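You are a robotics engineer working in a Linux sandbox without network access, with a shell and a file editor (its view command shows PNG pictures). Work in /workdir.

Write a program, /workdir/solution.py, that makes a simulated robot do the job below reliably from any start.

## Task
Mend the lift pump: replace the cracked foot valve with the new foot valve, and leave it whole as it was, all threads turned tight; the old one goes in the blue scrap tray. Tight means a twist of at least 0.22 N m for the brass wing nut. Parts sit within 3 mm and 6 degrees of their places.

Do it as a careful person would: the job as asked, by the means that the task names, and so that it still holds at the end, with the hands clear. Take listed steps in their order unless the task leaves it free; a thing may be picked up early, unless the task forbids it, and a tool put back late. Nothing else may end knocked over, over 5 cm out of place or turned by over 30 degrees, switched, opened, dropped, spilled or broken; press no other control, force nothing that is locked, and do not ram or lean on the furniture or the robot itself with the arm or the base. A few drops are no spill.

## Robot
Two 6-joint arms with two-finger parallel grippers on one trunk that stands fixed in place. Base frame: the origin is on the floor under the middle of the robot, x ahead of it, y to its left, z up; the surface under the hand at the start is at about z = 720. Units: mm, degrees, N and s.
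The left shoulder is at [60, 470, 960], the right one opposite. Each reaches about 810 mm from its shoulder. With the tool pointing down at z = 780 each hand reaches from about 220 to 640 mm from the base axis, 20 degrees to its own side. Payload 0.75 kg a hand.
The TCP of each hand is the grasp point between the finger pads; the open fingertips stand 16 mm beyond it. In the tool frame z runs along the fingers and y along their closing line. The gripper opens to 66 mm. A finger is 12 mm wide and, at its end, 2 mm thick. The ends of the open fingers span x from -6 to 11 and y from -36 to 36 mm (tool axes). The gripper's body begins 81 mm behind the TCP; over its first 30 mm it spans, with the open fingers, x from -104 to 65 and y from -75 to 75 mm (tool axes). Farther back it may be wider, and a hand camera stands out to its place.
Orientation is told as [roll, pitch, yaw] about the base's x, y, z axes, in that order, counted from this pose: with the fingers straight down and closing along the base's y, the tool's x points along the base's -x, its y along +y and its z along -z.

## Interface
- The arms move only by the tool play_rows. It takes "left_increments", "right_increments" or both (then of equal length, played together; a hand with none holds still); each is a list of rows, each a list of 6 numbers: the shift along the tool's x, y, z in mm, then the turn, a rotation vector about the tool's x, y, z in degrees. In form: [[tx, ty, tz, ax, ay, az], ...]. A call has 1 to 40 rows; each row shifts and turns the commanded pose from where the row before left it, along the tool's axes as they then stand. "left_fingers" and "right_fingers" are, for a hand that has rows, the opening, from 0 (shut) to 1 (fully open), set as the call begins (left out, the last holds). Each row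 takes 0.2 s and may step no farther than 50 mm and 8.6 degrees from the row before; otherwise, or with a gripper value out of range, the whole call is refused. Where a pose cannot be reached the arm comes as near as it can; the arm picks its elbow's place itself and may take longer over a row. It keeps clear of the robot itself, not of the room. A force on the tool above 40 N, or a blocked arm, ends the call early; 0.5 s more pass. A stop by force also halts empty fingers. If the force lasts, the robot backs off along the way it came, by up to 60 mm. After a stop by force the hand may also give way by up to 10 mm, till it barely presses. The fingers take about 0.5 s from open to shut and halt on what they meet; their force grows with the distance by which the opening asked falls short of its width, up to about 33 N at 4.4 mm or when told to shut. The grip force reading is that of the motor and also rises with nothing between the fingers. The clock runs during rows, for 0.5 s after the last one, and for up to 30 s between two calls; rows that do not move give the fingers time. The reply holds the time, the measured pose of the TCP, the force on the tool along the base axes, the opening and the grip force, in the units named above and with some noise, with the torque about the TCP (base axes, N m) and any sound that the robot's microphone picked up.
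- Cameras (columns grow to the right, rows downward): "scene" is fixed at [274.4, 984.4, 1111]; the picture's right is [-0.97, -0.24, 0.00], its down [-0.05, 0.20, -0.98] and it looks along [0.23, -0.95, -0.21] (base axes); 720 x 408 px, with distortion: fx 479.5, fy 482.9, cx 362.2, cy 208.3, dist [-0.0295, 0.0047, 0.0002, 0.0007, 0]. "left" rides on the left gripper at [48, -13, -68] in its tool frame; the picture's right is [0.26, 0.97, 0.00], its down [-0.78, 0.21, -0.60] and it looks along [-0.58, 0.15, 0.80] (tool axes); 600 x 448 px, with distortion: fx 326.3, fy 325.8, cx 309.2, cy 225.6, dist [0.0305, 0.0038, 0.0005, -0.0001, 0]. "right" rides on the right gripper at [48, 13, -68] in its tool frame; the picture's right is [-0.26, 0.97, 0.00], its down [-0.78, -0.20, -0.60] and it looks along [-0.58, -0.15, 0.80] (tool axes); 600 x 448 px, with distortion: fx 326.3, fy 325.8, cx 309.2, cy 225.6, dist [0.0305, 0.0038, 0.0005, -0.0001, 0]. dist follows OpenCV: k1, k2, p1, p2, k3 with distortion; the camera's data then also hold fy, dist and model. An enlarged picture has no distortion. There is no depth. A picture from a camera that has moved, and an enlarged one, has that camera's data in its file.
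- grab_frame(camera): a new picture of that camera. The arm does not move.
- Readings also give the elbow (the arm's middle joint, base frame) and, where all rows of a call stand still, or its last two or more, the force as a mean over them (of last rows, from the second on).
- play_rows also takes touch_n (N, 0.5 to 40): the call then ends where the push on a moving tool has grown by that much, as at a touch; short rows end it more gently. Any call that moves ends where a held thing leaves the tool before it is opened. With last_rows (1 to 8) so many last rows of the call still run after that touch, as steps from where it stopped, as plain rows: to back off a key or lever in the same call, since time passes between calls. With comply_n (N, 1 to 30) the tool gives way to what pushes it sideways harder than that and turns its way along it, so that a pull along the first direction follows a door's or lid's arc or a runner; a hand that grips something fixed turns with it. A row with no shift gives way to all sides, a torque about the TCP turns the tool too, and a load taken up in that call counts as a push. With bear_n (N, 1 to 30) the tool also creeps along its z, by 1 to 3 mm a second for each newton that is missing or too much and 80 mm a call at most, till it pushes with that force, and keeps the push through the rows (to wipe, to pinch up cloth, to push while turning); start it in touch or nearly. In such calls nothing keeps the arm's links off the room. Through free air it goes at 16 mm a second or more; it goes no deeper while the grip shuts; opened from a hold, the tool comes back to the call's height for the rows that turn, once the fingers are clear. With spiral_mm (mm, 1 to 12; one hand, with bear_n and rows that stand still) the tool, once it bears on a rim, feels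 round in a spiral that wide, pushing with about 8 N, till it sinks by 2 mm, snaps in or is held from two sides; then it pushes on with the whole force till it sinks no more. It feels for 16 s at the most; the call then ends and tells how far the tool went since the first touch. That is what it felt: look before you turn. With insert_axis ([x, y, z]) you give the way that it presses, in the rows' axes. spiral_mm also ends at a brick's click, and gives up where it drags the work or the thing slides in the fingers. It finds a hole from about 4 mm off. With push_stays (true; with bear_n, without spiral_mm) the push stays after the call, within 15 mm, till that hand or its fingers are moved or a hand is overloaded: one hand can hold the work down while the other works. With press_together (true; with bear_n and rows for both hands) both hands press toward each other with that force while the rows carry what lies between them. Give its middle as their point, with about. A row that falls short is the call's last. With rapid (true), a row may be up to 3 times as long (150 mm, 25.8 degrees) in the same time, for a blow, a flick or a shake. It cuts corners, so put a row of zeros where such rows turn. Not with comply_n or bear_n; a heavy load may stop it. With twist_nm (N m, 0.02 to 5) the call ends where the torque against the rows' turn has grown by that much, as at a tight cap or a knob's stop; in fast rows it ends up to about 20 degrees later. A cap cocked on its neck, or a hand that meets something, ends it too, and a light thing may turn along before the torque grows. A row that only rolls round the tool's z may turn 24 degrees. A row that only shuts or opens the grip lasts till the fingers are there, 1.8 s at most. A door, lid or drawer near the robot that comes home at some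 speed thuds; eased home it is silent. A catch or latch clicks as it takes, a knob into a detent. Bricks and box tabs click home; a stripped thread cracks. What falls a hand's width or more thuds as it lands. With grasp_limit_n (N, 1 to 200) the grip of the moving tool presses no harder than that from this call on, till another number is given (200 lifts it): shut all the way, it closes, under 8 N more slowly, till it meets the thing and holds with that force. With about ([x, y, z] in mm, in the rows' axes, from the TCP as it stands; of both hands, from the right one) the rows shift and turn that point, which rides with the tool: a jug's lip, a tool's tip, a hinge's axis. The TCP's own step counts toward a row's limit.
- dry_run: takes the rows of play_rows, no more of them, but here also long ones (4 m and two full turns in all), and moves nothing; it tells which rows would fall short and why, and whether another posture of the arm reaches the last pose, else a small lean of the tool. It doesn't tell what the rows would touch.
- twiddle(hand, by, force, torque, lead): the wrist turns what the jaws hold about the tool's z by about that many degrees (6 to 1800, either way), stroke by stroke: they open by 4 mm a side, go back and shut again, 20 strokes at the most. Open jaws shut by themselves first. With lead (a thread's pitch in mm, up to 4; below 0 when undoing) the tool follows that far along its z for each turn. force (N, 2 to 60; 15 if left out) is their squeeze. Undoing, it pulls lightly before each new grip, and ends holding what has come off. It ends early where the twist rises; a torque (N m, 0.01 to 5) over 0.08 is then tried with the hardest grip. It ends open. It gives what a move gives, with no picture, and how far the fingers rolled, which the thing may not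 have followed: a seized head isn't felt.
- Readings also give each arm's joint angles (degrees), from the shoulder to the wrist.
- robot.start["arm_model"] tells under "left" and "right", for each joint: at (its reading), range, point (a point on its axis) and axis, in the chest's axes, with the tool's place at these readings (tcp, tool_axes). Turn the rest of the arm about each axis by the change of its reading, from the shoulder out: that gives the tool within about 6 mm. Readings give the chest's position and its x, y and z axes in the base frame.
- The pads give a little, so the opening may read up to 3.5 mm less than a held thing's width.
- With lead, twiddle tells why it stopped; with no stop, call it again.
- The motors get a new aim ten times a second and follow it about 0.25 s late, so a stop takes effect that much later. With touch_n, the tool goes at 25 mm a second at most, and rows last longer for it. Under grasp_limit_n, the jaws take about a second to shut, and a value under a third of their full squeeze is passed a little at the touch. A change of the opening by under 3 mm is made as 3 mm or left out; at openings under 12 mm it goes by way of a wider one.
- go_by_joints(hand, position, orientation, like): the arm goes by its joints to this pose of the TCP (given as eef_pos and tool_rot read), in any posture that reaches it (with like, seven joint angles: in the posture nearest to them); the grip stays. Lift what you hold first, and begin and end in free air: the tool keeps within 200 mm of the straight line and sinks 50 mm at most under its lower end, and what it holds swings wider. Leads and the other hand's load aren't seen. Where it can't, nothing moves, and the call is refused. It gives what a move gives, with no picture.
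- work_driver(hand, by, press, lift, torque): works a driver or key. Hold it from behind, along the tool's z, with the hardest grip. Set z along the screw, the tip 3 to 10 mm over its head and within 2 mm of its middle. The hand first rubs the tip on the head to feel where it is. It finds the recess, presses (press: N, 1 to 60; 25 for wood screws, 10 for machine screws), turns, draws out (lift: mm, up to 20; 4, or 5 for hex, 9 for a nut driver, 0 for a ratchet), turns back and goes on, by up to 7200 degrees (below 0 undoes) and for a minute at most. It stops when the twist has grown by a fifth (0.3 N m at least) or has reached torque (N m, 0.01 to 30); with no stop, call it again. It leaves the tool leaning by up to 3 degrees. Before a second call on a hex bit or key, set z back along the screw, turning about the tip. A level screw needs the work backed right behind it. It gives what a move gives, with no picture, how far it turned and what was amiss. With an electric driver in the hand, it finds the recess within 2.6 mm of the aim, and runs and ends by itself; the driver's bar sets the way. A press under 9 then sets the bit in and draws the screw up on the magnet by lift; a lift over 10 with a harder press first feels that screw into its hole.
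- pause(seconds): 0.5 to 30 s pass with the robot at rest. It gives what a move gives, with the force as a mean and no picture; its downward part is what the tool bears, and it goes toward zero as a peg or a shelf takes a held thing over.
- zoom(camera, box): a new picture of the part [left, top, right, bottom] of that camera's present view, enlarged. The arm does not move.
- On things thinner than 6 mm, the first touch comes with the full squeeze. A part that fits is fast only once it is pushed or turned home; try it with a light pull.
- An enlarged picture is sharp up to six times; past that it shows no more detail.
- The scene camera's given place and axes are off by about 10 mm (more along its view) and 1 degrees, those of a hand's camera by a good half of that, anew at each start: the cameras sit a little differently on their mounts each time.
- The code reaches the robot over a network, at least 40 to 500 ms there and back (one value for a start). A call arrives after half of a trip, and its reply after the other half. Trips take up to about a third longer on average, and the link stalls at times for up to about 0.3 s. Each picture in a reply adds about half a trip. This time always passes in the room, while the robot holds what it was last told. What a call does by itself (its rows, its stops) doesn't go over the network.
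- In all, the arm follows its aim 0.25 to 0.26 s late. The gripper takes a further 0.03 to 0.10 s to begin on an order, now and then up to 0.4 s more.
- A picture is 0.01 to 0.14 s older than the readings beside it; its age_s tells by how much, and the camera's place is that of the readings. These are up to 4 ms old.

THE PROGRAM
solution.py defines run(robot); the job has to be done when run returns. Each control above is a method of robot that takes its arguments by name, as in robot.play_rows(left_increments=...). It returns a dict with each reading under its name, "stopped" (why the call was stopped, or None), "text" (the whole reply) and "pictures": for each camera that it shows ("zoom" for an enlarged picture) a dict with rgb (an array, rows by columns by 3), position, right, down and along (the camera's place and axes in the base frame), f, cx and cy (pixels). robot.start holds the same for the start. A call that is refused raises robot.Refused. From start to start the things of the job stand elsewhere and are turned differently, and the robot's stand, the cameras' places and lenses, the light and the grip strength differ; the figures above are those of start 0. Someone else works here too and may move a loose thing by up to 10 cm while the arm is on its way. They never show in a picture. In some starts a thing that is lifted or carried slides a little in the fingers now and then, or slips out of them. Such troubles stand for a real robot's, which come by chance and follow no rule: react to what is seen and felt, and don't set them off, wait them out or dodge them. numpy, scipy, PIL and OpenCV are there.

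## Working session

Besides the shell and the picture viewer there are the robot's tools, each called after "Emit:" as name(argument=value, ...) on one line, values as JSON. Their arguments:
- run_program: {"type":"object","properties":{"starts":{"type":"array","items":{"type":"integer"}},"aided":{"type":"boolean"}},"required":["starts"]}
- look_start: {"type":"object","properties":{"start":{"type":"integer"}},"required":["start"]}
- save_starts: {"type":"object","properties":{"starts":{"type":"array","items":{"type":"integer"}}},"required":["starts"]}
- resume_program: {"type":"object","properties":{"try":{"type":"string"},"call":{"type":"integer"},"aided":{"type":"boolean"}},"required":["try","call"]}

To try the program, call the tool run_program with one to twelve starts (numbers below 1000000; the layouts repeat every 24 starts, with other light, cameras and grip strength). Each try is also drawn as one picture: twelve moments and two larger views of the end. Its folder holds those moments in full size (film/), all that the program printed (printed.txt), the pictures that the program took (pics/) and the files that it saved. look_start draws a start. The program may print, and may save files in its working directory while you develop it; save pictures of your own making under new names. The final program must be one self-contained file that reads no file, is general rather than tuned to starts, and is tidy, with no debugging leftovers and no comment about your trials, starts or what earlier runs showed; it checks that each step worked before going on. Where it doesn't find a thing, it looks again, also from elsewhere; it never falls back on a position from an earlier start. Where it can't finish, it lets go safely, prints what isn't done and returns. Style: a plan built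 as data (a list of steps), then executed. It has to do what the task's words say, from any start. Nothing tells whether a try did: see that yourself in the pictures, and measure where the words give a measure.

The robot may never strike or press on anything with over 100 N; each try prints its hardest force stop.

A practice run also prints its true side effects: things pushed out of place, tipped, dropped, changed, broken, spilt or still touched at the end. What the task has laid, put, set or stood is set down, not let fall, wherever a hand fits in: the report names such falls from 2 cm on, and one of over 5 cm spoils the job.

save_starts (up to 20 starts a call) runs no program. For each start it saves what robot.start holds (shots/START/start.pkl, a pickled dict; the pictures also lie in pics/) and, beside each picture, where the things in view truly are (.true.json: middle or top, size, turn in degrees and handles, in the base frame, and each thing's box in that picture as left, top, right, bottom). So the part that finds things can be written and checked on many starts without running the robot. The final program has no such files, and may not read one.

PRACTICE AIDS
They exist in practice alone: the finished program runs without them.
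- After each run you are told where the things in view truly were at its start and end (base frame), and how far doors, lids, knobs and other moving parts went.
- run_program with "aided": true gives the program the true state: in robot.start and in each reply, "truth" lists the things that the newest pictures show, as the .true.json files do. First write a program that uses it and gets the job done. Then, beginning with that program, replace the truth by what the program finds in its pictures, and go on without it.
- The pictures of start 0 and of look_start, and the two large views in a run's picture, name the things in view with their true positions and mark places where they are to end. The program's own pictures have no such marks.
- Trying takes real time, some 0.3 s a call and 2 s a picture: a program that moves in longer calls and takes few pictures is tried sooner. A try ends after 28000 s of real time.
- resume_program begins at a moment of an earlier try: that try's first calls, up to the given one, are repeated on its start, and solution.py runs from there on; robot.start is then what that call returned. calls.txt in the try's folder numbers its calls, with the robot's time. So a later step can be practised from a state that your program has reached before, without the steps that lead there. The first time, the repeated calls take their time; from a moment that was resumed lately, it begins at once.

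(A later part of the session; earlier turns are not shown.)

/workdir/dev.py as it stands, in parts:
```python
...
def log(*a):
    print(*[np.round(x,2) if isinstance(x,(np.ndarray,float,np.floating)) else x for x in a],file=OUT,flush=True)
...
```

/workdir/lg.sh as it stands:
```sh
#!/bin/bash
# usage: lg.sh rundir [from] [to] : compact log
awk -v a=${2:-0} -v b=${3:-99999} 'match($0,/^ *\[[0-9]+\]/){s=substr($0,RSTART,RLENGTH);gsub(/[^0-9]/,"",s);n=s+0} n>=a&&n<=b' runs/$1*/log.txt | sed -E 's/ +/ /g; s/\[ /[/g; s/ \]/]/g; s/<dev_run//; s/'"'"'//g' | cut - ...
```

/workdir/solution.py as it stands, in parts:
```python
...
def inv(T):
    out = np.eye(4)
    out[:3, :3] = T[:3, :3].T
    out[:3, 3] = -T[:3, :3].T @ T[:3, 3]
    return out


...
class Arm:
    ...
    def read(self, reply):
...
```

Emit:
run_program(starts=[1,3,4,5,6,8,9,10,11,12,13,14], aided=true)

```text
start 1: the program ran to its end; ended at 1150 s after 647 calls; force stops 0; side effects: none; picture: runs/026_start1/film.png
truly, at the start (base frame, mm): new foot valve middle [352.0, 366.0, 732.0], turned 127.0 degrees; pump barrel middle [482.0, 330.0, 810.0], turned -90.0 degrees; pump head middle [505.0, 330.0, 872.0], turned -90.0 degrees; brass wing nut middle [505.0, 382.0, 884.0], turned -90.0 degrees; brass wing nut middle [505.0, 278.0, 884.0], turned -90.0 degrees; red pump knob middle [505.0, 330.0, 913.0], turned -90.0 degrees; blue scrap tray top [430.0, 10.0, 724.0], turned -90.0 degrees; pale roller middle [520.0, -497.0, 793.0], turned -90.0 degrees; brass bush middle [395.0, -490.0, 731.0], turned -90.0 degrees; pale roller middle [520.0, -575.0, 793.0], turned -90.0 degrees; brass bush middle [325.0, -496.0, 731.0], turned -90.0 degrees; brass bush middle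 [395.0, -558.0, 731.0], turned -90.0 degrees; brass bush middle [325.0, -564.0, 731.0], turned -90.0 degrees; dark king roller middle [520.0, -653.0, 805.0], turned -90.0 degrees; brass bush middle [395.0, -626.0, 731.0], turned -90.0 degrees; roller holder middle [520.0, -575.0, 734.0], turned -90.0 degrees
truly, at the end (base frame, mm): pump barrel middle [482.0, 331.0, 810.0], turned -90.0 degrees; pump plunger middle [505.0, 331.0, 845.0], turned -89.0 degrees; pump head middle [505.0, 331.0, 872.0], turned -90.0 degrees; brass wing nut middle [505.0, 382.0, 885.0], turned 88.0 degrees; brass wing nut middle [505.0, 278.0, 884.0], turned -27.0 degrees; red pump knob middle [505.0, 331.0, 913.0], turned -112.0 degrees; cracked foot valve middle [434.0, 8.0, 736.0], turned 179.0 degrees; blue scrap tray top [430.0, 10.0, 724.0], turned -90.0 degrees; pale roller middle [520.0, -497.0, 793.0], turned -90.0 degrees; brass bush middle [395.0, -490.0, 731.0], turned -90.0 degrees; pale roller middle [520.0, -575.0, 793.0], turned -90.0 degrees; brass bush middle [325.0, -496.0, 731.0], turned -90.0 degrees; brass bush middle [395.0, -558.0, 731.0], turned -90.0 degrees; brass bush middle [325.0, -564.0, 731.0], turned -90.0 degrees; dark king roller middle [520.0, -653.0, 805.0], turned -90.0 degrees; brass bush middle [395.0, -626.0, 731.0], turned -90.0 degrees
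done

start 3: the program ran to its end; ended at 1026 s after 502 calls; force stops 0; side effects: none; picture: runs/026_start3/film.png
truly, at the start (base frame, mm): new foot valve middle [333.0, 363.0, 732.0], turned 94.0 degrees; pump barrel middle [432.0, 280.0, 810.0], turned -90.0 degrees; pump plunger middle [455.0, 280.0, 844.0], turned -90.0 degrees; pump head middle [455.0, 280.0, 872.0], turned -90.0 degrees; brass wing nut middle [455.0, 332.0, 884.0], turned -90.0 degrees; brass wing nut middle [455.0, 228.0, 884.0], turned -90.0 degrees; red pump knob middle [455.0, 280.0, 913.0], turned -90.0 degrees; blue scrap tray top [380.0, -40.0, 724.0], turned -90.0 degrees; blue scrap tray middle [380.0, -40.0, 734.0], turned -90.0 degrees
truly, at the end (base frame, mm): pump barrel middle [431.0, 279.0, 810.0], turned -91.0 degrees; pump plunger middle [455.0, 279.0, 845.0], turned -92.0 degrees; pump head middle [455.0, 280.0, 872.0], turned -90.0 degrees; brass wing nut middle [455.0, 332.0, 885.0], turned -127.0 degrees; brass wing nut middle [527.0, 470.0, 728.0], turned -138.0 degrees; red pump knob middle [397.0, 458.0, 738.0], turned -65.0 degrees; cracked foot valve middle [381.0, -26.0, 736.0], turned 179.0 degrees; pale roller middle [470.0, -547.0, 793.0], turned -90.0 degrees; leaflet middle [676.0, 360.0, 853.0], turned -85.0 degrees; pale roller middle [470.0, -625.0, 793.0], turned -90.0 degrees; brass bush middle [345.0, -540.0, 731.0], turned -90.0 degrees; brass bush middle [275.0, -546.0, 731.0], turned -90.0 degrees; brass bush middle [345.0, -608.0, 731.0], turned -90.0 degrees; brass bush middle [275.0, -614.0, 731.0], turned -90.0 degrees; roller holder middle [470.0, -625.0, 734.0], turned -90.0 degrees; dark king roller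 middle [470.0, -703.0, 805.0], turned -90.0 degrees
trouble 3 the plunger is not down
trouble 12 a part slipped out of the fingers
trouble 12 the hand has no room at the right nut
trouble 12 the hand has no room at the right nut
trouble 12 the hand has no room at the right nut
failed 12 start the right wing nut

start 4: the program ran to its end; ended at 1231 s after 683 calls; force stops 0; side effects: none; picture: runs/026_start4/film.png
truly, at the start (base frame, mm): new foot valve middle [381.0, 291.0, 732.0], turned -120.0 degrees; pump barrel middle [532.0, 280.0, 810.0], turned -90.0 degrees; pump head middle [555.0, 280.0, 872.0], turned -90.0 degrees; brass wing nut middle [555.0, 332.0, 884.0], turned -90.0 degrees; brass wing nut middle [555.0, 228.0, 884.0], turned -90.0 degrees; red pump knob middle [555.0, 280.0, 913.0], turned -90.0 degrees; blue scrap tray top [480.0, -40.0, 724.0], turned -90.0 degrees; blue scrap tray middle [480.0, -40.0, 734.0], turned -90.0 degrees
truly, at the end (base frame, mm): new foot valve middle [554.0, 281.0, 767.0], turned -130.0 degrees; pump barrel middle [532.0, 280.0, 810.0], turned -89.0 degrees; pump plunger middle [555.0, 280.0, 844.0], turned -89.0 degrees; pump head middle [555.0, 280.0, 872.0], turned -89.0 degrees; brass wing nut middle [555.0, 332.0, 884.0], turned -132.0 degrees; brass wing nut middle [555.0, 228.0, 884.0], turned -29.0 degrees; red pump knob middle [554.0, 280.0, 913.0], turned -85.0 degrees; cracked foot valve middle [486.0, -29.0, 736.0], turned -104.0 degrees; blue scrap tray top [480.0, -40.0, 724.0], turned -90.0 degrees; brass bush middle [375.0, -546.0, 731.0], turned -90.0 degrees; brass bush middle [445.0, -540.0, 731.0], turned -90.0 degrees; pale roller middle [570.0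, -547.0, 793.0], turned -90.0 degrees; brass bush middle [375.0, -614.0, 731.0], turned -90.0 degrees; brass bush middle [445.0, -608.0, 731.0], turned -90.0 degrees; pale roller middle [570.0, -625.0, 793.0], turned -90.0 degrees; brass bush middle [375.0, -682.0, 731.0], turned -90.0 degrees
trouble 3 the plunger is not down
done

start 5: the program ran to its end; ended at 1111 s after 657 calls; force stops 0; side effects: none; picture: runs/026_start5/film.png
truly, at the start (base frame, mm): new foot valve middle [348.0, 363.0, 732.0], turned -8.0 degrees; pump barrel middle [482.0, 330.0, 810.0], turned -90.0 degrees; pump head middle [505.0, 330.0, 872.0], turned -90.0 degrees; brass wing nut middle [505.0, 382.0, 884.0], turned -90.0 degrees; brass wing nut middle [505.0, 278.0, 884.0], turned -90.0 degrees; red pump knob middle [505.0, 330.0, 913.0], turned -90.0 degrees; blue scrap tray top [430.0, 10.0, 724.0], turned -90.0 degrees; pale roller middle [520.0, -497.0, 793.0], turned -90.0 degrees; brass bush middle [395.0, -490.0, 731.0], turned -90.0 degrees; pale roller middle [520.0, -575.0, 793.0], turned -90.0 degrees; brass bush middle [325.0, -496.0, 731.0], turned -90.0 degrees; brass bush middle [395.0, -558.0, 731.0], turned -90.0 degrees; brass bush middle [325.0, -564.0, 731.0], turned -90.0 degrees; dark king roller middle [520.0, -653.0, 805.0], turned -90.0 degrees; brass bush middle [395.0, -626.0, 731.0], turned -90.0 degrees; roller holder middle [520.0, -575.0, 734.0], turned -90.0 degrees
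truly, at the end (base frame, mm): pump barrel middle [482.0, 330.0, 810.0], turned -90.0 degrees; pump plunger middle [505.0, 330.0, 845.0], turned -90.0 degrees; pump head middle [505.0, 329.0, 872.0], turned -90.0 degrees; brass wing nut middle [505.0, 382.0, 885.0], turned 74.0 degrees; brass wing nut middle [505.0, 278.0, 884.0], turned -28.0 degrees; red pump knob middle [505.0, 329.0, 913.0], turned -89.0 degrees; cracked foot valve middle [428.0, 11.0, 736.0], turned 179.0 degrees; blue scrap tray top [430.0, 10.0, 724.0], turned -90.0 degrees; pale roller middle [520.0, -497.0, 793.0], turned -90.0 degrees; brass bush middle [395.0, -490.0, 731.0], turned -90.0 degrees; pale roller middle [520.0, -575.0, 793.0], turned -90.0 degrees; brass bush middle [325.0, -496.0, 731.0], turned -90.0 degrees; brass bush middle [395.0, -558.0, 731.0], turned -90.0 degrees; brass bush middle [325.0, -564.0, 731.0], turned -90.0 degrees; dark king roller middle [520.0, -653.0, 805.0], turned -90.0 degrees; brass bush middle [395.0, -626.0, 731.0], turned -90.0 degrees
done

start 6: the program ran to its end; ended at 1334 s after 659 calls; force stops 0; side effects: none; picture: runs/026_start6/film.png
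truly, at the start (base frame, mm): new foot valve middle [339.0, 378.0, 732.0], turned 66.0 degrees; pump barrel middle [482.0, 330.0, 810.0], turned -90.0 degrees; pump plunger middle [505.0, 330.0, 844.0], turned -90.0 degrees; pump head middle [505.0, 330.0, 872.0], turned -90.0 degrees; brass wing nut middle [505.0, 382.0, 884.0], turned -90.0 degrees; brass wing nut middle [505.0, 278.0, 884.0], turned -90.0 degrees; red pump knob middle [505.0, 330.0, 913.0], turned -90.0 degrees; blue scrap tray top [430.0, 10.0, 724.0], turned -90.0 degrees; pale roller middle [520.0, -497.0, 793.0], turned -90.0 degrees; brass bush middle [395.0, -490.0, 731.0], turned -90.0 degrees; pale roller middle [520.0, -575.0, 793.0], turned -90.0 degrees; brass bush middle [325.0, -496.0, 731.0], turned -90.0 degrees; brass bush middle [395.0, -558.0, 731.0], turned -90.0 degrees; brass bush middle [325.0, -564.0, 731.0], turned -90.0 degrees; dark king roller middle [520.0, -653.0, 805.0], turned -90.0 degrees; brass bush middle [395.0, -626.0, 731.0], turned -90.0 degrees
truly, at the end (base frame, mm): new foot valve middle [504.0, 329.0, 767.0], turned 129.0 degrees; pump barrel middle [482.0, 330.0, 810.0], turned -90.0 degrees; pump plunger middle [506.0, 330.0, 845.0], turned -90.0 degrees; pump head middle [506.0, 330.0, 872.0], turned -90.0 degrees; brass wing nut middle [505.0, 382.0, 884.0], turned 62.0 degrees; brass wing nut middle [505.0, 278.0, 884.0], turned 4.0 degrees; red pump knob middle [506.0, 330.0, 913.0], turned -120.0 degrees; cracked foot valve middle [430.0, 8.0, 736.0], turned 180.0 degrees; blue scrap tray top [430.0, 10.0, 724.0], turned -90.0 degrees; pale roller middle [520.0, -497.0, 793.0], turned -90.0 degrees; brass bush middle [395.0, -490.0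, 731.0], turned -90.0 degrees; pale roller middle [520.0, -575.0, 793.0], turned -90.0 degrees; brass bush middle [325.0, -496.0, 731.0], turned -90.0 degrees; brass bush middle [395.0, -558.0, 731.0], turned -90.0 degrees; brass bush middle [325.0, -564.0, 731.0], turned -90.0 degrees; dark king roller middle [520.0, -653.0, 805.0], turned -90.0 degrees
trouble 3 the plunger is not down
done

start 8: the program ran to its end; ended at 1347 s after 704 calls; force stops 0; side effects: none; picture: runs/026_start8/film.png
truly, at the start (base frame, mm): new foot valve middle [297.0, 396.0, 732.0], turned -133.0 degrees; pump barrel middle [532.0, 280.0, 810.0], turned -90.0 degrees; pump head middle [555.0, 280.0, 872.0], turned -90.0 degrees; brass wing nut middle [555.0, 332.0, 884.0], turned -90.0 degrees; brass wing nut middle [555.0, 228.0, 884.0], turned -90.0 degrees; red pump knob middle [555.0, 280.0, 913.0], turned -90.0 degrees; brass bush middle [375.0, -546.0, 731.0], turned -90.0 degrees; brass bush middle [445.0, -540.0, 731.0], turned -90.0 degrees; pale roller middle [570.0, -547.0, 793.0], turned -90.0 degrees; brass bush middle [375.0, -614.0, 731.0], turned -90.0 degrees; brass bush middle [445.0, -608.0, 731.0], turned -90.0 degrees; pale roller middle [570.0, -625.0, 793.0], turned -90.0 degrees; brass bush middle [445.0, -676.0, 731.0], turned -90.0 degrees; brass bush middle [375.0, -682.0, 731.0], turned -90.0 degrees; roller holder middle [570.0, -625.0, 734.0], turned -90.0 degrees; dark king roller middle [570.0, -703.0, 805.0], turned -90.0 degrees
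truly, at the end (base frame, mm): pump barrel middle [533.0, 281.0, 810.0], turned -90.0 degrees; pump plunger middle [556.0, 281.0, 844.0], turned -90.0 degrees; pump head middle [555.0, 280.0, 872.0], turned -90.0 degrees; brass wing nut middle [555.0, 332.0, 884.0], turned -128.0 degrees; brass wing nut middle [555.0, 228.0, 884.0], turned -20.0 degrees; red pump knob middle [556.0, 281.0, 913.0], turned -147.0 degrees; cracked foot valve middle [486.0, -29.0, 736.0], turned -105.0 degrees; brass bush middle [375.0, -546.0, 731.0], turned -90.0 degrees; brass bush middle [445.0, -540.0, 731.0], turned -90.0 degrees; pale roller middle [570.0, -547.0, 793.0], turned -90.0 degrees; brass bush middle [375.0, -614.0, 731.0], turned -90.0 degrees; brass bush middle [445.0, -608.0, 731.0], turned -90.0 degrees; pale roller middle [570.0, -625.0, 793.0], turned -90.0 degrees; brass bush middle [445.0, -676.0, 731.0], turned -90.0 degrees; brass bush middle [375.0, -682.0, 731.0], turned -90.0 degrees; roller holder middle [570.0, -625.0, 734.0], turned -90.0 degrees
done

start 9: the program ran to its end; ended at 1115 s after 654 calls; force stops 0; side effects: none; picture: runs/026_start9/film.png
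truly, at the start (base frame, mm): new foot valve middle [301.0, 359.0, 732.0], turned -111.0 degrees; pump barrel middle [432.0, 330.0, 810.0], turned -90.0 degrees; pump head middle [455.0, 330.0, 872.0], turned -90.0 degrees; brass wing nut middle [455.0, 382.0, 884.0], turned -90.0 degrees; brass wing nut middle [455.0, 278.0, 884.0], turned -90.0 degrees; red pump knob middle [455.0, 330.0, 913.0], turned -90.0 degrees; blue scrap tray top [380.0, 10.0, 724.0], turned -90.0 degrees; pale roller middle [470.0, -497.0, 793.0], turned -90.0 degrees; pale roller middle [470.0, -575.0, 793.0], turned -90.0 degrees; brass bush middle [345.0, -490.0, 731.0], turned -90.0 degrees; brass bush middle [345.0, -558.0, 731.0], turned -90.0 degrees; dark king roller middle [470.0, -653.0, 805.0], turned -90.0 degrees; roller holder middle [470.0, -575.0, 734.0], turned -90.0 degrees; brass bush middle [345.0, -626.0, 731.0], turned -90.0 degrees; wing nut middle [300.0, -715.0, 733.0], turned -20.0 degrees
truly, at the end (base frame, mm): new foot valve middle [454.0, 331.0, 767.0], turned -62.0 degrees; pump barrel middle [432.0, 329.0, 810.0], turned -89.0 degrees; pump plunger middle [455.0, 329.0, 845.0], turned -89.0 degrees; pump head middle [455.0, 329.0, 872.0], turned -89.0 degrees; brass wing nut middle [455.0, 382.0, 885.0], turned 86.0 degrees; brass wing nut middle [455.0, 278.0, 884.0], turned -23.0 degrees; red pump knob middle [455.0, 329.0, 913.0], turned -100.0 degrees; cracked foot valve middle [384.0, 10.0, 736.0], turned -167.0 degrees; blue scrap tray top [380.0, 10.0, 724.0], turned -90.0 degrees; pale roller middle [470.0, -497.0, 793.0], turned -90.0 degrees; pale roller middle [470.0, -575.0, 793.0], turned -90.0 degrees; brass bush middle [345.0,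 -490.0, 731.0], turned -90.0 degrees; brass bush middle [345.0, -558.0, 731.0], turned -90.0 degrees; dark king roller middle [470.0, -653.0, 805.0], turned -90.0 degrees; roller holder middle [470.0, -575.0, 734.0], turned -90.0 degrees; brass bush middle [345.0, -626.0, 731.0], turned -90.0 degrees
trouble 3 the plunger is not down
done

start 10: the program ran to its end; ended at 1226 s after 659 calls; force stops 0; side effects: none; picture: runs/026_start10/film.png
truly, at the start (base frame, mm): new foot valve middle [262.0, 393.0, 732.0], turned 23.0 degrees; pump barrel middle [482.0, 330.0, 810.0], turned -90.0 degrees; pump plunger middle [505.0, 330.0, 844.0], turned -90.0 degrees; pump head middle [505.0, 330.0, 872.0], turned -90.0 degrees; brass wing nut middle [505.0, 382.0, 884.0], turned -90.0 degrees; brass wing nut middle [505.0, 278.0, 884.0], turned -90.0 degrees; red pump knob middle [505.0, 330.0, 913.0], turned -90.0 degrees; blue scrap tray top [430.0, 10.0, 724.0], turned -90.0 degrees; pale roller middle [520.0, -497.0, 793.0], turned -90.0 degrees; brass bush middle [395.0, -490.0, 731.0], turned -90.0 degrees; pale roller middle [520.0, -575.0, 793.0], turned -90.0 degrees; brass bush middle [325.0, -496.0, 731.0], turned -90.0 degrees; brass bush middle [395.0, -558.0, 731.0], turned -90.0 degrees; brass bush middle [325.0, -564.0, 731.0], turned -90.0 degrees; dark king roller middle [520.0, -653.0, 805.0], turned -90.0 degrees; brass bush middle [395.0, -626.0, 731.0], turned -90.0 degrees
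truly, at the end (base frame, mm): pump barrel middle [482.0, 330.0, 810.0], turned -89.0 degrees; pump plunger middle [505.0, 330.0, 844.0], turned -89.0 degrees; pump head middle [505.0, 330.0, 872.0], turned -90.0 degrees; brass wing nut middle [505.0, 382.0, 885.0], turned 73.0 degrees; brass wing nut middle [505.0, 278.0, 884.0], turned 1.0 degrees; red pump knob middle [505.0, 330.0, 913.0], turned -80.0 degrees; cracked foot valve middle [433.0, 7.0, 736.0], turned -166.0 degrees; blue scrap tray top [430.0, 10.0, 724.0], turned -90.0 degrees; pale roller middle [520.0, -497.0, 793.0], turned -90.0 degrees; brass bush middle [395.0, -490.0, 731.0], turned -90.0 degrees; pale roller middle [520.0, -575.0, 793.0], turned -90.0 degrees; brass bush middle [325.0, -496.0, 731.0], turned -90.0 degrees; brass bush middle [395.0, -558.0, 731.0], turned -90.0 degrees; brass bush middle [325.0, -564.0, 731.0], turned -90.0 degrees; dark king roller middle [520.0, -653.0, 805.0], turned -90.0 degrees; brass bush middle [395.0, -626.0, 731.0], turned -90.0 degrees
trouble 3 the plunger is not down
trouble 3 the plunger is not down
done

start 11: the program ran to its end; ended at 1235 s after 652 calls; force stops 0; side effects: none; picture: runs/026_start11/film.png
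truly, at the start (base frame, mm): new foot valve middle [363.0, 324.0, 732.0], turned 148.0 degrees; pump barrel middle [482.0, 330.0, 810.0], turned -90.0 degrees; pump plunger middle [505.0, 330.0, 844.0], turned -90.0 degrees; pump head middle [505.0, 330.0, 872.0], turned -90.0 degrees; brass wing nut middle [505.0, 382.0, 884.0], turned -90.0 degrees; brass wing nut middle [505.0, 278.0, 884.0], turned -90.0 degrees; red pump knob middle [505.0, 330.0, 913.0], turned -90.0 degrees; blue scrap tray top [430.0, 10.0, 724.0], turned -90.0 degrees; pale roller middle [520.0, -497.0, 793.0], turned -90.0 degrees; brass bush middle [395.0, -490.0, 731.0], turned -90.0 degrees; pale roller middle [520.0, -575.0, 793.0], turned -90.0 degrees; brass bush middle [325.0, -496.0, 731.0], turned -90.0 degrees; brass bush middle [395.0, -558.0, 731.0], turned -90.0 degrees; brass bush middle [325.0, -564.0, 731.0], turned -90.0 degrees; dark king roller middle [520.0, -653.0, 805.0], turned -90.0 degrees; brass bush middle [395.0, -626.0, 731.0], turned -90.0 degrees
truly, at the end (base frame, mm): pump barrel middle [482.0, 330.0, 810.0], turned -90.0 degrees; pump plunger middle [505.0, 330.0, 844.0], turned -89.0 degrees; pump head middle [505.0, 331.0, 872.0], turned -90.0 degrees; brass wing nut middle [505.0, 382.0, 884.0], turned 55.0 degrees; brass wing nut middle [505.0, 278.0, 884.0], turned -34.0 degrees; red pump knob middle [505.0, 330.0, 913.0], turned -46.0 degrees; cracked foot valve middle [435.0, 11.0, 736.0], turned -165.0 degrees; blue scrap tray top [430.0, 10.0, 724.0], turned -90.0 degrees; pale roller middle [520.0, -497.0, 793.0], turned -90.0 degrees; brass bush middle [395.0, -490.0, 731.0], turned -90.0 degrees; pale roller middle [520.0, -575.0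, 793.0], turned -90.0 degrees; brass bush middle [325.0, -496.0, 731.0], turned -90.0 degrees; brass bush middle [395.0, -558.0, 731.0], turned -90.0 degrees; brass bush middle [325.0, -564.0, 731.0], turned -90.0 degrees; dark king roller middle [520.0, -653.0, 805.0], turned -90.0 degrees; brass bush middle [395.0, -626.0, 731.0], turned -90.0 degrees
done

start 12: the program ran to its end; ended at 1355 s after 721 calls; force stops 0; side effects: none; picture: runs/026_start12/film.png
truly, at the start (base frame, mm): new foot valve middle [426.0, 270.0, 732.0], turned -95.0 degrees; pump barrel middle [532.0, 280.0, 810.0], turned -90.0 degrees; pump plunger middle [555.0, 280.0, 844.0], turned -90.0 degrees; pump head middle [555.0, 280.0, 872.0], turned -90.0 degrees; brass wing nut middle [555.0, 332.0, 884.0], turned -90.0 degrees; brass wing nut middle [555.0, 228.0, 884.0], turned -90.0 degrees; red pump knob middle [555.0, 280.0, 913.0], turned -90.0 degrees; blue scrap tray top [480.0, -40.0, 724.0], turned -90.0 degrees; blue scrap tray middle [480.0, -40.0, 734.0], turned -90.0 degrees
truly, at the end (base frame, mm): new foot valve middle [555.0, 278.0, 767.0], turned -80.0 degrees; pump barrel middle [533.0, 280.0, 810.0], turned -89.0 degrees; pump plunger middle [556.0, 280.0, 845.0], turned -89.0 degrees; pump head middle [556.0, 280.0, 872.0], turned -90.0 degrees; brass wing nut middle [555.0, 332.0, 885.0], turned -113.0 degrees; brass wing nut middle [555.0, 228.0, 884.0], turned -12.0 degrees; red pump knob middle [556.0, 280.0, 913.0], turned -141.0 degrees; cracked foot valve middle [487.0, -25.0, 736.0], turned -105.0 degrees; blue scrap tray top [480.0, -40.0, 724.0], turned -90.0 degrees; brass bush middle [375.0, -546.0, 731.0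], turned -90.0 degrees; brass bush middle [445.0, -540.0, 731.0], turned -90.0 degrees; pale roller middle [570.0, -547.0, 793.0], turned -90.0 degrees; brass bush middle [375.0, -614.0, 731.0], turned -90.0 degrees; brass bush middle [445.0, -608.0, 731.0], turned -90.0 degrees; pale roller middle [570.0, -625.0, 793.0], turned -90.0 degrees; brass bush middle [375.0, -682.0, 731.0], turned -90.0 degrees
trouble 3 the plunger is not down
trouble 8 the fingers missed the new valve
done

start 13: the program ran to its end; ended at 1099 s after 647 calls; force stops 0; side effects: none; picture: runs/026_start13/film.png
truly, at the start (base frame, mm): new foot valve middle [328.0, 413.0, 732.0], turned 40.0 degrees; pump barrel middle [432.0, 330.0, 810.0], turned -90.0 degrees; pump head middle [455.0, 330.0, 872.0], turned -90.0 degrees; brass wing nut middle [455.0, 382.0, 884.0], turned -90.0 degrees; brass wing nut middle [455.0, 278.0, 884.0], turned -90.0 degrees; red pump knob middle [455.0, 330.0, 913.0], turned -90.0 degrees; blue scrap tray top [380.0, 10.0, 724.0], turned -90.0 degrees; pale roller middle [470.0, -497.0, 793.0], turned -90.0 degrees; pale roller middle [470.0, -575.0, 793.0], turned -90.0 degrees; brass bush middle [345.0, -490.0, 731.0], turned -90.0 degrees; brass bush middle [345.0, -558.0, 731.0], turned -90.0 degrees; dark king roller middle [470.0, -653.0, 805.0], turned -90.0 degrees; brass bush middle [275.0, -496.0, 731.0], turned -90.0 degrees; roller holder middle [470.0, -575.0, 734.0], turned -90.0 degrees; brass bush middle [275.0, -564.0, 731.0], turned -90.0 degrees; brass bush middle [345.0, -626.0, 731.0], turned -90.0 degrees
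truly, at the end (base frame, mm): pump barrel middle [431.0, 330.0, 810.0], turned -91.0 degrees; pump plunger middle [454.0, 329.0, 845.0], turned -91.0 degrees; pump head middle [455.0, 329.0, 872.0], turned -90.0 degrees; brass wing nut middle [455.0, 382.0, 885.0], turned 75.0 degrees; brass wing nut middle [455.0, 278.0, 884.0], turned -42.0 degrees; red pump knob middle [455.0, 329.0, 913.0], turned -90.0 degrees; cracked foot valve middle [382.0, 10.0, 736.0], turned -166.0 degrees; blue scrap tray top [380.0, 10.0, 724.0], turned -90.0 degrees; pale roller middle [470.0, -497.0, 793.0], turned -90.0 degrees; pale roller middle [470.0, -575.0, 793.0], turned -90.0 degrees; brass bush middle [345.0, -490.0, 731.0], turned -90.0 degrees; brass bush middle [345.0, -558.0, 731.0], turned -90.0 degrees; dark king roller middle [470.0, -653.0, 805.0], turned -90.0 degrees; brass bush middle [275.0, -496.0, 731.0], turned -90.0 degrees; roller holder middle [470.0, -575.0, 734.0], turned -90.0 degrees; brass bush middle [275.0, -564.0, 731.0], turned -90.0 degrees
done

start 14: the program ran to its end; ended at 1391 s after 742 calls; force stops 0; side effects: none; picture: runs/026_start14/film.png
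truly, at the start (base frame, mm): new foot valve middle [335.0, 260.0, 732.0], turned 5.0 degrees; pump barrel middle [432.0, 280.0, 810.0], turned -90.0 degrees; pump plunger middle [455.0, 280.0, 844.0], turned -90.0 degrees; pump head middle [455.0, 280.0, 872.0], turned -90.0 degrees; brass wing nut middle [455.0, 332.0, 884.0], turned -90.0 degrees; brass wing nut middle [455.0, 228.0, 884.0], turned -90.0 degrees; red pump knob middle [455.0, 280.0, 913.0], turned -90.0 degrees; blue scrap tray top [380.0, -40.0, 724.0], turned -90.0 degrees; blue scrap tray middle [380.0, -40.0, 734.0], turned -90.0 degrees; leaflet middle [673.0, 274.0, 853.0], turned -79.0 degrees
truly, at the end (base frame, mm): pump barrel middle [432.0, 282.0, 810.0], turned -92.0 degrees; pump plunger middle [455.0, 281.0, 847.0], turned -93.0 degrees; pump head middle [455.0, 281.0, 872.0], turned -90.0 degrees; brass wing nut middle [455.0, 332.0, 885.0], turned 100.0 degrees; brass wing nut middle [455.0, 228.0, 884.0], turned -24.0 degrees; red pump knob middle [283.0, 208.0, 739.0], turned -165.0 degrees; cracked foot valve middle [382.0, -23.0, 736.0], turned 180.0 degrees; blue scrap tray top [380.0, -40.0, 724.0], turned -90.0 degrees; pale roller middle [470.0, -547.0, 793.0], turned -90.0 degrees; pale roller middle [470.0, -625.0, 793.0], turned -90.0 degrees; brass bush middle [345.0, -540.0, 731.0], turned -90.0 degrees; brass bush middle [275.0, -546.0, 731.0], turned -90.0 degrees; brass bush middle [345.0, -608.0, 731.0], turned -90.0 degrees; brass bush middle [275.0, -614.0, 731.0], turned -90.0 degrees; roller holder middle [470.0, -625.0, 734.0], turned -90.0 degrees; dark king roller middle [470.0, -703.0, 805.0], turned -90.0 degrees
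trouble 3 the plunger is not down
trouble 16 the hand could not be lined up with the knob
trouble 16 the hand could not be lined up with the knob
trouble 16 the hand could not be lined up with the knob
trouble 16 the hand could not be lined up with the knob
failed 16 put the knob on the plunger
```

```bash
cd /workdir; cat > sm.sh <<'E'
#!/bin/bash
# summary of a run
for d in $(ls -d runs/$1_* | sort -V); do echo "== $d $(grep ===== $d/log.txt | tail -1) $(grep -c . $d/calls.txt) calls"; grep "TROUBLE\|heard\|left the tool;\|went since" $d/log.txt | grep -v "heard: pop$\|heard: snap$\|^\[" | cut -c1-150; done
E
chmod +x sm.sh; ./sm.sh 026
```

```text
== runs/026_start1 ===== 18 look the pump over real 1859 647 calls
== runs/026_start3 ===== 12 start the right wing nut real 1473 502 calls
TROUBLE 3 Trouble('the plunger is not down')
   [485] play_rows: heard: thud | stopped in row 4 (left hand): the held thing left the tool; the commanded pose is now the measured one
TROUBLE 12 Slip('a part slipped out of the fingers')
TROUBLE 12 Trouble('the hand has no room at the right nut')
TROUBLE 12 Trouble('the hand has no room at the right nut')
TROUBLE 12 Trouble('the hand has no room at the right nut')
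== runs/026_start4 ===== 18 look the pump over real 1914 683 calls
TROUBLE 3 Trouble('the plunger is not down')
== runs/026_start5 ===== 18 look the pump over real 1805 657 calls
== runs/026_start6 ===== 18 look the pump over real 2047 659 calls
TROUBLE 3 Trouble('the plunger is not down')
== runs/026_start8 ===== 18 look the pump over real 2054 704 calls
== runs/026_start9 ===== 18 look the pump over real 1880 654 calls
TROUBLE 3 Trouble('the plunger is not down')
== runs/026_start10 ===== 18 look the pump over real 1916 659 calls
TROUBLE 3 Trouble('the plunger is not down')
TROUBLE 3 Trouble('the plunger is not down')
== runs/026_start11 ===== 18 look the pump over real 1968 652 calls
== runs/026_start12 ===== 18 look the pump over real 2126 721 calls
TROUBLE 3 Trouble('the plunger is not down')
TROUBLE 8 Trouble('the fingers missed the new valve')
== runs/026_start13 ===== 18 look the pump over real 1786 647 calls
== runs/026_start14 ===== 16 put the knob on the plunger real 1984 742 calls
TROUBLE 3 Trouble('the plunger is not down')
TROUBLE 16 Trouble('the hand could not be lined up with the knob')
TROUBLE 16 Trouble('the hand could not be lined up with the knob')
TROUBLE 16 Trouble('the hand could not be lined up with the knob')
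TROUBLE 16 Trouble('the hand could not be lined up with the knob')
```

```bash
cd /workdir; W=200 ./lg.sh 026_start3 474 492 | grep -v "^ head\|^ barrel\|File\|~~\|\^^\|^ [a-z.]*[.(]" | head -40; echo; W=200 ./lg.sh 026_start14 | grep -A28 "===== 16" | grep -v "^ head\|^ barrel\|File\|~~\|\^^"; W=200 ./lg.sh 026_start4 | grep -A24 "===== 3 "| grep -v "^ head\|^ barrel\|File\|~~\|\^^"
```

```text
[474] t=970 feel<close_in<take tips [-217.44 -119.01 5.14] yaw 174 q6 -143 lean 15.9 lag [0.05 -0.53 0.16 1.23 -0.27 -0.55] F [-4 6 3] Tz -0.08 w 48.6
[475] t=972 grip<shut_on<take<pick_up tips [-217.23 -119.78 5.04] yaw 175 q6 -143 lean 15.8 lag [0.07 -0.53 0.15 1.01 -0.08 -0.55] F [-4 7 4] Tz 0.03 w 17.5
[476] t=973 move<pick_up<start_nut tips [-218.14 -117.95 33.12] yaw 174 q6 -142 lean 16.0 lag [-0.11 -1.68 0.43 0.94 0.21 -0.07] F [3 -4 -6] Tz -0.03 w 17.5
[477] LOOK check_hold [right nut] cam [0. -0.02 0.02 0. 0. 0.] {right nut: (55, 42), base: (0, 0)} 0.1s
 right nut [-221.63 -117.96 28.34 84.93] tilt [-0.88 0.1] hold [-2.03 0.35 21.52] [-16.63 0.06]
 truth brass wing nut [-219. -117.] z [28. 53.] yaw 83.0 tilt 0
[479] t=986 move<travel<start_nut tips [-5.91 -56.18 186.64] yaw 39 q6 86 lean 16.3 lag [-0.36 -0.49 -0.38 0.36 -0.02 0.21] F [-9 6 -1] Tz -0.1 w 17.5
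[480] LOOK check_hold [right nut, head, barrel, base] cam [0.01 -0.25 0.52 0.04 -0. 0.07] {right nut: (55, 50), head: (76, 69), barrel: (65, 64), base: (234, 219)} 0.2s
 right nut [-3.35 -53.49 181.35 -50.09] tilt [1.51 0.11] hold [-2.02 0.38 21.51] [-17.23 -0.24]
 truth brass wing nut [-4. -55.] z [181. 207.] yaw -52.0 tilt 1
[481] t=990 settle<adjust<line_up tips [-3.46 -54.9 171.46] yaw 39 q6 88 lean 16.9 lag [0.6 -0.29 0.5 -0.09 -0.08 0.34] F [2 -1 3] Tz -0.04 w 17.5
[482] t=993 settle<adjust<line_up tips [-1.99 -55.18 172.54] yaw 39 q6 89 lean 17.9 lag [0.4 -0.35 0.61 0.42 -0.1 -0.01] F [2 -1 4] Tz -0.04 w 17.5
[483] t=996 settle<adjust<line_up tips [-3.27 -54.49 171.01] yaw 39 q6 88 lean 17.5 lag [0.37 -0.42 0.52 0.37 -0.13 -0.1] F [3 0 4] Tz -0.04 w 17.5
[484] LOOK check_hold [right nut, head, barrel, base] cam [0.04 0.06 0.21 -0.01 0.01 0.01] {right nut: (55, 49), head: (48, 45), barrel: (74, 72), base: (215, 205)} 0.2s
 right nut [-0.79 -51.86 166.39 -49.88] tilt [0.18 -0.31] hold [-1.87 0.36 21.37] [-17.16 -0.43]
 truth brass wing nut [-2. -53.] z [166. 192.] yaw -52.0 tilt 2
 [485] play_rows: heard: thud | stopped in row 4 (left hand): the held thing left the tool; the commanded pose is now the measured one
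TROUBLE 12 Slip(a part slipped out of the fingers)
Traceback (most recent call last):
<run_path>.Slip: a part slipped out of the fingers

CKPT fail12_0 call 485
[487] t=1000 bear<relax<back_off<recover tips [-4.52 -56.78 165.43] yaw 39 q6 88 lean 17.1 lag [0.04 -0.88 0.06 -0.11 0.22 0.03] F [4 -3 -3] Tz 0.08 w 0.0
[488] t=1002 grip<back_off<recover tips [-4.51 -56.78 165.52] yaw 39 q6 88 lean 17.1 lag [0.04 -0.87 0.06 -0.11 0.21 0.03] F [6 -6 -3] Tz -0.02 w 48.6
[489] t=1004 move<back_off<recover tips [-5.37 -57.96 205.04] yaw 39 q6 86 lean 16.8 lag [0.08 -0.91 -0.78 0.12 0.61 -0.51] F [0 0 -5] Tz 0.02 w 48.6
[490] t=1007 move<travel<watch tips [-104.94 -112.31 214.07] yaw 30 q6 77 lean 0.6 lag [0.29 -0.81 0.35 0.63 0.47 -0.49] F [7 -6 0] Tz 0.05 w 48.6
[491] LOOK spot [base] cam [0.07 -0.09 -0.3 -0.02 0.01 0.01] {right nut: (13, 10), base: (222, 192)} 0.5s
[492] t=1012 move<travel<watch tips [16.39 84.91 210.94] yaw 60 q6 74 lean 1.0 lag [-0.06 0.46 0.37 -0.56 0.1 0.36] F [1 -1 5] Tz 0.04 w 48.6

===== 16 put the knob on the plunger real 1984
[650] t=1216 move<travel<close_in tips [-136.58 -119.61 68.47] yaw -78 q6 -30 lean 0.4 lag [0.05 0.66 0.39 0.53 -0.18 -0.56] F [2 -2 3] Tz 0.03 w 59.9
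[651] LOOK sight [base] cam [-0.28 -0.29 0.07 0.08 0.08 -0.07] {knob: (80, 0), base: (146, 141)} 0.1s
 truth red pump knob [-171. -74.] z [-1. 40.] yaw -75.0 tilt 174
[652] t=1221 move<travel<watch tips [-198.54 -15.17 212.07] yaw -60 q6 -17 lean 1.2 lag [-0.97 -0.21 0.13 0.22 0.47 -0.66] F [4 -6 1] Tz -0.09 w 59.9
[653] LOOK spot [knob, base] cam [-0.23 0.36 -0.06 -0.02 0.04 0.07] {knob: (40, 26), base: (271, 230)} 0.1s
 knob [-176.36 -69.83 0. 0.16] tilt [0. 0.]
 truth red pump knob [-172. -72.] z [0. 37.] yaw -75.0 tilt 180
[654] t=1225 move<travel<close_in tips [-173.72 -71.97 66.64] yaw -60 q6 -13 lean 0.2 lag [0.05 0.68 0.53 0.58 -0.14 -0.74] F [1 0 4] Tz -0.09 w 59.9
[655] LOOK sight [base] cam [-0.04 0.01 -0.18 0.05 -0.01 0.02] {knob: (79, 30), base: (123, 121)} 0.1s
 truth red pump knob [-172. -72.] z [0. 37.] yaw -75.0 tilt 180
[655] LOOK spot [base] cam [-0.11 0.08 -0.26 0.04 0. -0.01] {knob: (79, 30), base: (124, 121)} 0.1s
 truth red pump knob [-172. -72.] z [0. 37.] yaw -75.0 tilt 180
[656] t=1229 move<travel<watch tips [-203.33 -24.68 211.44] yaw -60 q6 -16 lean 0.4 lag [-0.7 -0.77 0.81 0.3 -0.07 -0.85] F [5 -7 0] Tz 0.05 w 59.9
[657] LOOK spot [knob, base] cam [0.02 0.13 0.38 -0.03 -0.08 -0.] {knob: (40, 26), base: (241, 208)} 0.1s
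 knob [-176.32 -70.34 0. -0.66] tilt [0. 0.]
 truth red pump knob [-172. -72.] z [0. 37.] yaw -75.0 tilt 180
[658] t=1233 move<travel<close_in tips [-174.41 -71.73 66.17] yaw -61 q6 -14 lean 0.4 lag [0.13 0.49 0.79 0.49 -0.38 -0.39] F [0 -1 3] Tz -0.03 w 59.9
[659] LOOK sight [base] cam [0.07 -0.2 -0.21 0.03 0.06 -0.01] {knob: (80, 30), base: (120, 119)} 0.1s
 truth red pump knob [-172. -72.] z [0. 37.] yaw -75.0 tilt 180
[659] LOOK spot [base] cam [-0.07 0.09 -0.23 0.05 -0. -0.] {knob: (76, 30), base: (117, 116)} 0.1s
 truth red pump knob [-172. -72.] z [0. 37.] yaw -75.0 tilt 180
[660] t=1237 move<travel<watch tips [-204.62 -22.61 211.] yaw -60 q6 -16 lean 0.5 lag [-0.61 -0.34 0.38 0.49 0.03 -0.78] F [5 -6 0] Tz 0.07 w 59.9
[661] LOOK spot [knob, base] cam [0.02 0.04 0.35 -0.08 -0.03 0.02] {knob: (37, 21), base: (248, 207)} 0.1s
 knob [-175.61 -69.25 0. 0.09] tilt [0. 0.]
 truth red pump knob [-172. -72.] z [0. 37.] yaw -75.0 tilt 180
[662] t=1241 move<travel<close_in tips [-174.45 -72.64 64.3] yaw -60 q6 -13 lean 0.3 lag [-0.08 0.25 0.83 0.4 -0.09 -0.4] F [1 -2 4] Tz -0.01 w 59.9
[663] LOOK sight [base] cam [-0. -0.18 -0.18 0.03 0.03 -0.03] {knob: (82, 33), base: (112, 111)} 0.1s
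 truth red pump knob [-172. -72.] z [0. 37.] yaw -75.0 tilt 180
===== 3 push the plunger down real 149
[43] t=94 move<travel<close_in tips [1.32 4.53 277.36] yaw 91 q6 112 lean 0.6 lag [0.46 -0.28 0.22 -0.4 -0.05 -0.28] F [-16 8 -6] Tz 0.03 w 34.3
[44] LOOK sight [plunger, head, barrel, base] cam [0.71 -0.22 -0.13 -0.07 -0.05 -0.09] {plunger: (33, 30), head: (96, 75), barrel: (29, 29), base: (100, 98)} 1.0s
 plunger [0.55 -0.02 116.61 0.] tilt [0.37 0.05]
 truth pump plunger [1. 0.] z [116. 248.] yaw 0.0 tilt 1
[45] t=98 settle<adjust<close_in tips [1.49 3.32 248.85] yaw 90 q6 111 lean 0.8 lag [-0.18 -1.99 1.14 -0.63 -0.46 -0.1] F [18 -7 4] Tz 0.05 w 34.3
[46] t=101 settle<adjust<close_in tips [1.28 3.27 252.06] yaw 90 q6 111 lean 0.3 lag [-0.17 -1.83 0.84 -0.64 -0.22 -0.2] F [18 -7 3] Tz 0.09 w 34.3
[47] LOOK sight [plunger, head, barrel, base] cam [0.12 -0.26 -0.01 -0.03 -0.06 -0.08] {plunger: (46, 37), head: (109, 77), barrel: (36, 36), base: (94, 92)} 1.2s
 plunger [0.37 -0.28 117.68 -0.] tilt [0.4 -0.]
 truth pump plunger [1. 0.] z [116. 248.] yaw 0.0 tilt 1
[48] t=104 feel<close_in<take tips [0.98 3.4 237.04] yaw 90 q6 111 lean 0.4 lag [-0.14 -1.77 0.84 -0.57 -0.33 -0.15] F [17 -7 1] Tz 0.09 w 34.3
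[49] t=106 grip<shut_on<take<lower_plunger tips [0.82 3.54 237.04] yaw 90 q6 111 lean 0.5 lag [-0.15 -1.79 0.86 -0.52 -0.41 -0.16] F [8 -4 0] Tz 0.07 w 9.0
[50] t=110 feel<lower<lower_plunger tips [1.18 4.09 186.01] yaw 90 q6 111 lean 0.2 lag [-0.15 0.88 1.19 -0.54 -0.47 -0.11] F [0 -1 13] Tz 0.08 w 9.0
[51] t=112 bear<lower<lower_plunger tips [0.32 4.22 183.92] yaw 90 q6 111 lean 0.1 lag [0.14 0.51 1.1 -0.52 0.18 0.11] F [3 -1 9] Tz -0.03 w 9.0
[52] t=113 bear<relax<back_off<lower_plunger tips [-0.1 4.33 183.92] yaw 90 q6 111 lean 0.2 lag [0.16 -1.12 0.38 -0.53 -0.16 0.11] F [13 -6 2] Tz -0.02 w 9.0
[53] t=115 grip<back_off<lower_plunger tips [-0.43 4.36 184.19] yaw 90 q6 111 lean 0.2 lag [0.14 -1.09 0.39 -0.52 -0.27 0.11] F [-4 0 0] Tz 0.0 w 33.9
[54] t=117 move<back_off<lower_plunger tips [-0.55 4.96 214.61] yaw 90 q6 111 lean 0.5 lag [0.18 -2.01 0.46 -0.44 -0.53 0.14] F [1 0 -4] Tz 0.02 w 33.9
[55] LOOK sight [plunger, head, barrel, base] cam [-0.18 -0.27 0.33 -0.03 -0. -0.01] {plunger: (23, 23), head: (139, 112), barrel: (39, 39), base: (86, 78)} 1.3s
 plunger [0.19 -0.15 65.91 -0.] tilt [0.05 -0.07]
 truth pump plunger [1. 0.] z [64. 195.] yaw 0.0 tilt 0
TROUBLE 3 Trouble(the plunger is not down)
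Traceback (most recent call last):
```

```bash
cd /workdir && cat > tr.py <<'E'
# truth history of loose things from look records
import sys,glob,pickle,re,numpy as np
src=open('solution.py').read()
for d in sys.argv[1:]:
    last={}
    for f in sorted(glob.glob(d+'/look*.pkl'),key=lambda f:int(f.split('_')[-1][:-4])):
        r=pickle.load(open(f,'rb'));P=r['pump']
        if P is None: continue
        held=[k for k,v in r['bench'][2]['carriers'].items() if v=='hand']
        for n,ts in r['truth'].items():
            if not any(w in n for w in('knob','valve','tray','barrel')): continue
            t=ts[0];p=(np.linalg.inv(P)@np.r_[t['centre'],1])[:2];s=np.r_[p,t['foot_top_z'][0]-720,t['tilt']]
            mine=any(h.split()[-1] in n for h in held)
            if n in last and not mine and not last[n][1] and np.abs(s-last[n][0]).max()>5: print(d[-10:],f.split('/')[-1],r['who'],n,last[n][0].round(),'->',s.round(),'since',last[n][2],'held',held)
            last[n]=(s,mine,f.split('/')[-1])
E
python tr.py runs/026_start*; W=170 ./lg.sh 026_start14 36 50 | grep -v "^ head\|^ barrel\|File\|~~\|\^^" | head -24
```

```text
26_start12 look0345_66.pkl sight new foot valve [-129.  -10.    0.    0.] -> [-175.  -46.    0.    0.] since look0336_65.pkl held []
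26_start14 look0651_131.pkl sight red pump knob [-135. -114.    0.    0.] -> [-171.  -74.   -1.  174.] since look0633_128.pkl held []
26_start14 look0653_132.pkl spot red pump knob [-171.  -74.   -1.  174.] -> [-172.  -72.    0.  180.] since look0651_131.pkl held []
[36] t=78 move<back_off<set_down tips [-134.79 -116.87 58.16] yaw -80 q6 -34 lean 4.6 lag [0.09 -0.94 -0.3 1.02 0.02 -0.28] F [0 0 -6] Tz 0.04 w 60.2
[37] LOOK sight [knob, base] cam [0.27 0.01 0.32 0.05 0.04 0.02] {knob: (85, 73), base: (140, 138)} 0.1s
 knob [-136.83 -115.31 0. -18.64] tilt [0. 0.]
 truth red pump knob [-135. -114.] z [0. 37.] yaw -20.0 tilt 0
CKPT 3 call 37
===== 3 push the plunger down real 134
[38] t=83 move<travel<close_in tips [0.81 -1.91 276.56] yaw -60 q6 -37 lean 0.8 lag [0.09 0.15 -0.45 -0. -0.08 0.11] F [-10 4 -4] Tz 0.04 w 34.0
[39] LOOK sight [plunger, head, base] cam [0.03 0.2 -0.14 -0.12 -0.06 0.13] {plunger: (42, 27), head: (107, 85), barrel: (13, 12), base: (114, 108)} 0.9s
 plunger [0.01 -0.06 118.8 0.] tilt [-0.03 -0.06]
 truth pump plunger [1. -1.] z [116. 249.] yaw 1.0 tilt 1
[40] t=87 settle<adjust<close_in tips [1.1 -4.28 253.48] yaw -60 q6 -36 lean 0.1 lag [-0.22 0.1 0.61 0.19 -0.33 0.45] F [1 -1 3] Tz -0.11 w 34.0
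[41] t=90 settle<adjust<close_in tips [2.15 -3.81 254.78] yaw -60 q6 -36 lean 0.1 lag [-0.19 -0.07 0.9 0.25 -0.4 0.5] F [2 -1 2] Tz -0.08 w 34.0
[42] LOOK sight [plunger, head, base] cam [0.02 -0.06 0.01 -0.02 -0.05 -0.] {plunger: (35, 25), head: (121, 107), barrel: (11, 11), base: (124, 110)} 1.0s
 plunger [0.13 -0.11 101.67 0.] tilt [-0.01 -0.12]
 truth pump plunger [1. -1.] z [116. 249.] yaw 1.0 tilt 1
[43] t=94 settle<adjust<close_in tips [1.97 -3.22 237.71] yaw -60 q6 -36 lean 0.2 lag [-0.25 -0.17 1.06 0.12 -0.53 0.26] F [2 0 2] Tz -0.06 w 34.0
[44] t=96 feel<close_in<take tips [1.54 -1.33 219.31] yaw -60 q6 -36 lean 0.2 lag [-0.1 -0.1 0.69 0.2 -0.26 0.16] F [2 -1 3] Tz -0.09 w 34.0
[45] t=98 grip<shut_on<take<lower_plunger tips [1.45 -1.22 219.21] yaw -60 q6 -36 lean 0.2 lag [-0.09 -0.1 0.67 0.19 -0.27 0.14] F [0 -1 2] Tz -0.07 w 9.2
[46] t=101 feel<lower<lower_plunger tips [1.21 -0.57 179.4] yaw -61 q6 -37 lean 0.3 lag [-0.22 0.65 1.22 -0.06 -0.71 0.04] F [1 -1 10] Tz -0.04 w 9.2
[47] t=103 bear<lower<lower_plunger tips [-0.16 0.31 175.72] yaw -61 q6 -37 lean 0.4 lag [0.07 0.65 0.77 -0.2 0.33 0.] F [4 -2 9] Tz 0.03 w 9.2
[48] t=104 bear<relax<back_off<lower_plunger tips [-0.22 0.3 175.59] yaw -61 q6 -37 lean 0.3 lag [0.12 -0.88 0.53 0.16 -0.32 0.01] F [0 0 0] Tz 0.02 w 9.2
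[49] t=106 grip<back_off<lower_plunger tips [0.6 0.5 175.83] yaw -61 q6 -37 lean 0.6 lag [0.08 -0.87 0.56 0.4 -0.19 -0.03] F [5 -2 0] Tz -0.04 w 34.0
[50] t=108 move<back_off<lower_plunger tips [0.15 1.01 205.85] yaw -61 q6 -37 lean 0.6 lag [0.15 -1.35 -0.13 0.18 -0.09 -0.05] F [1 0 -5] Tz 0.04 w 34.0
```

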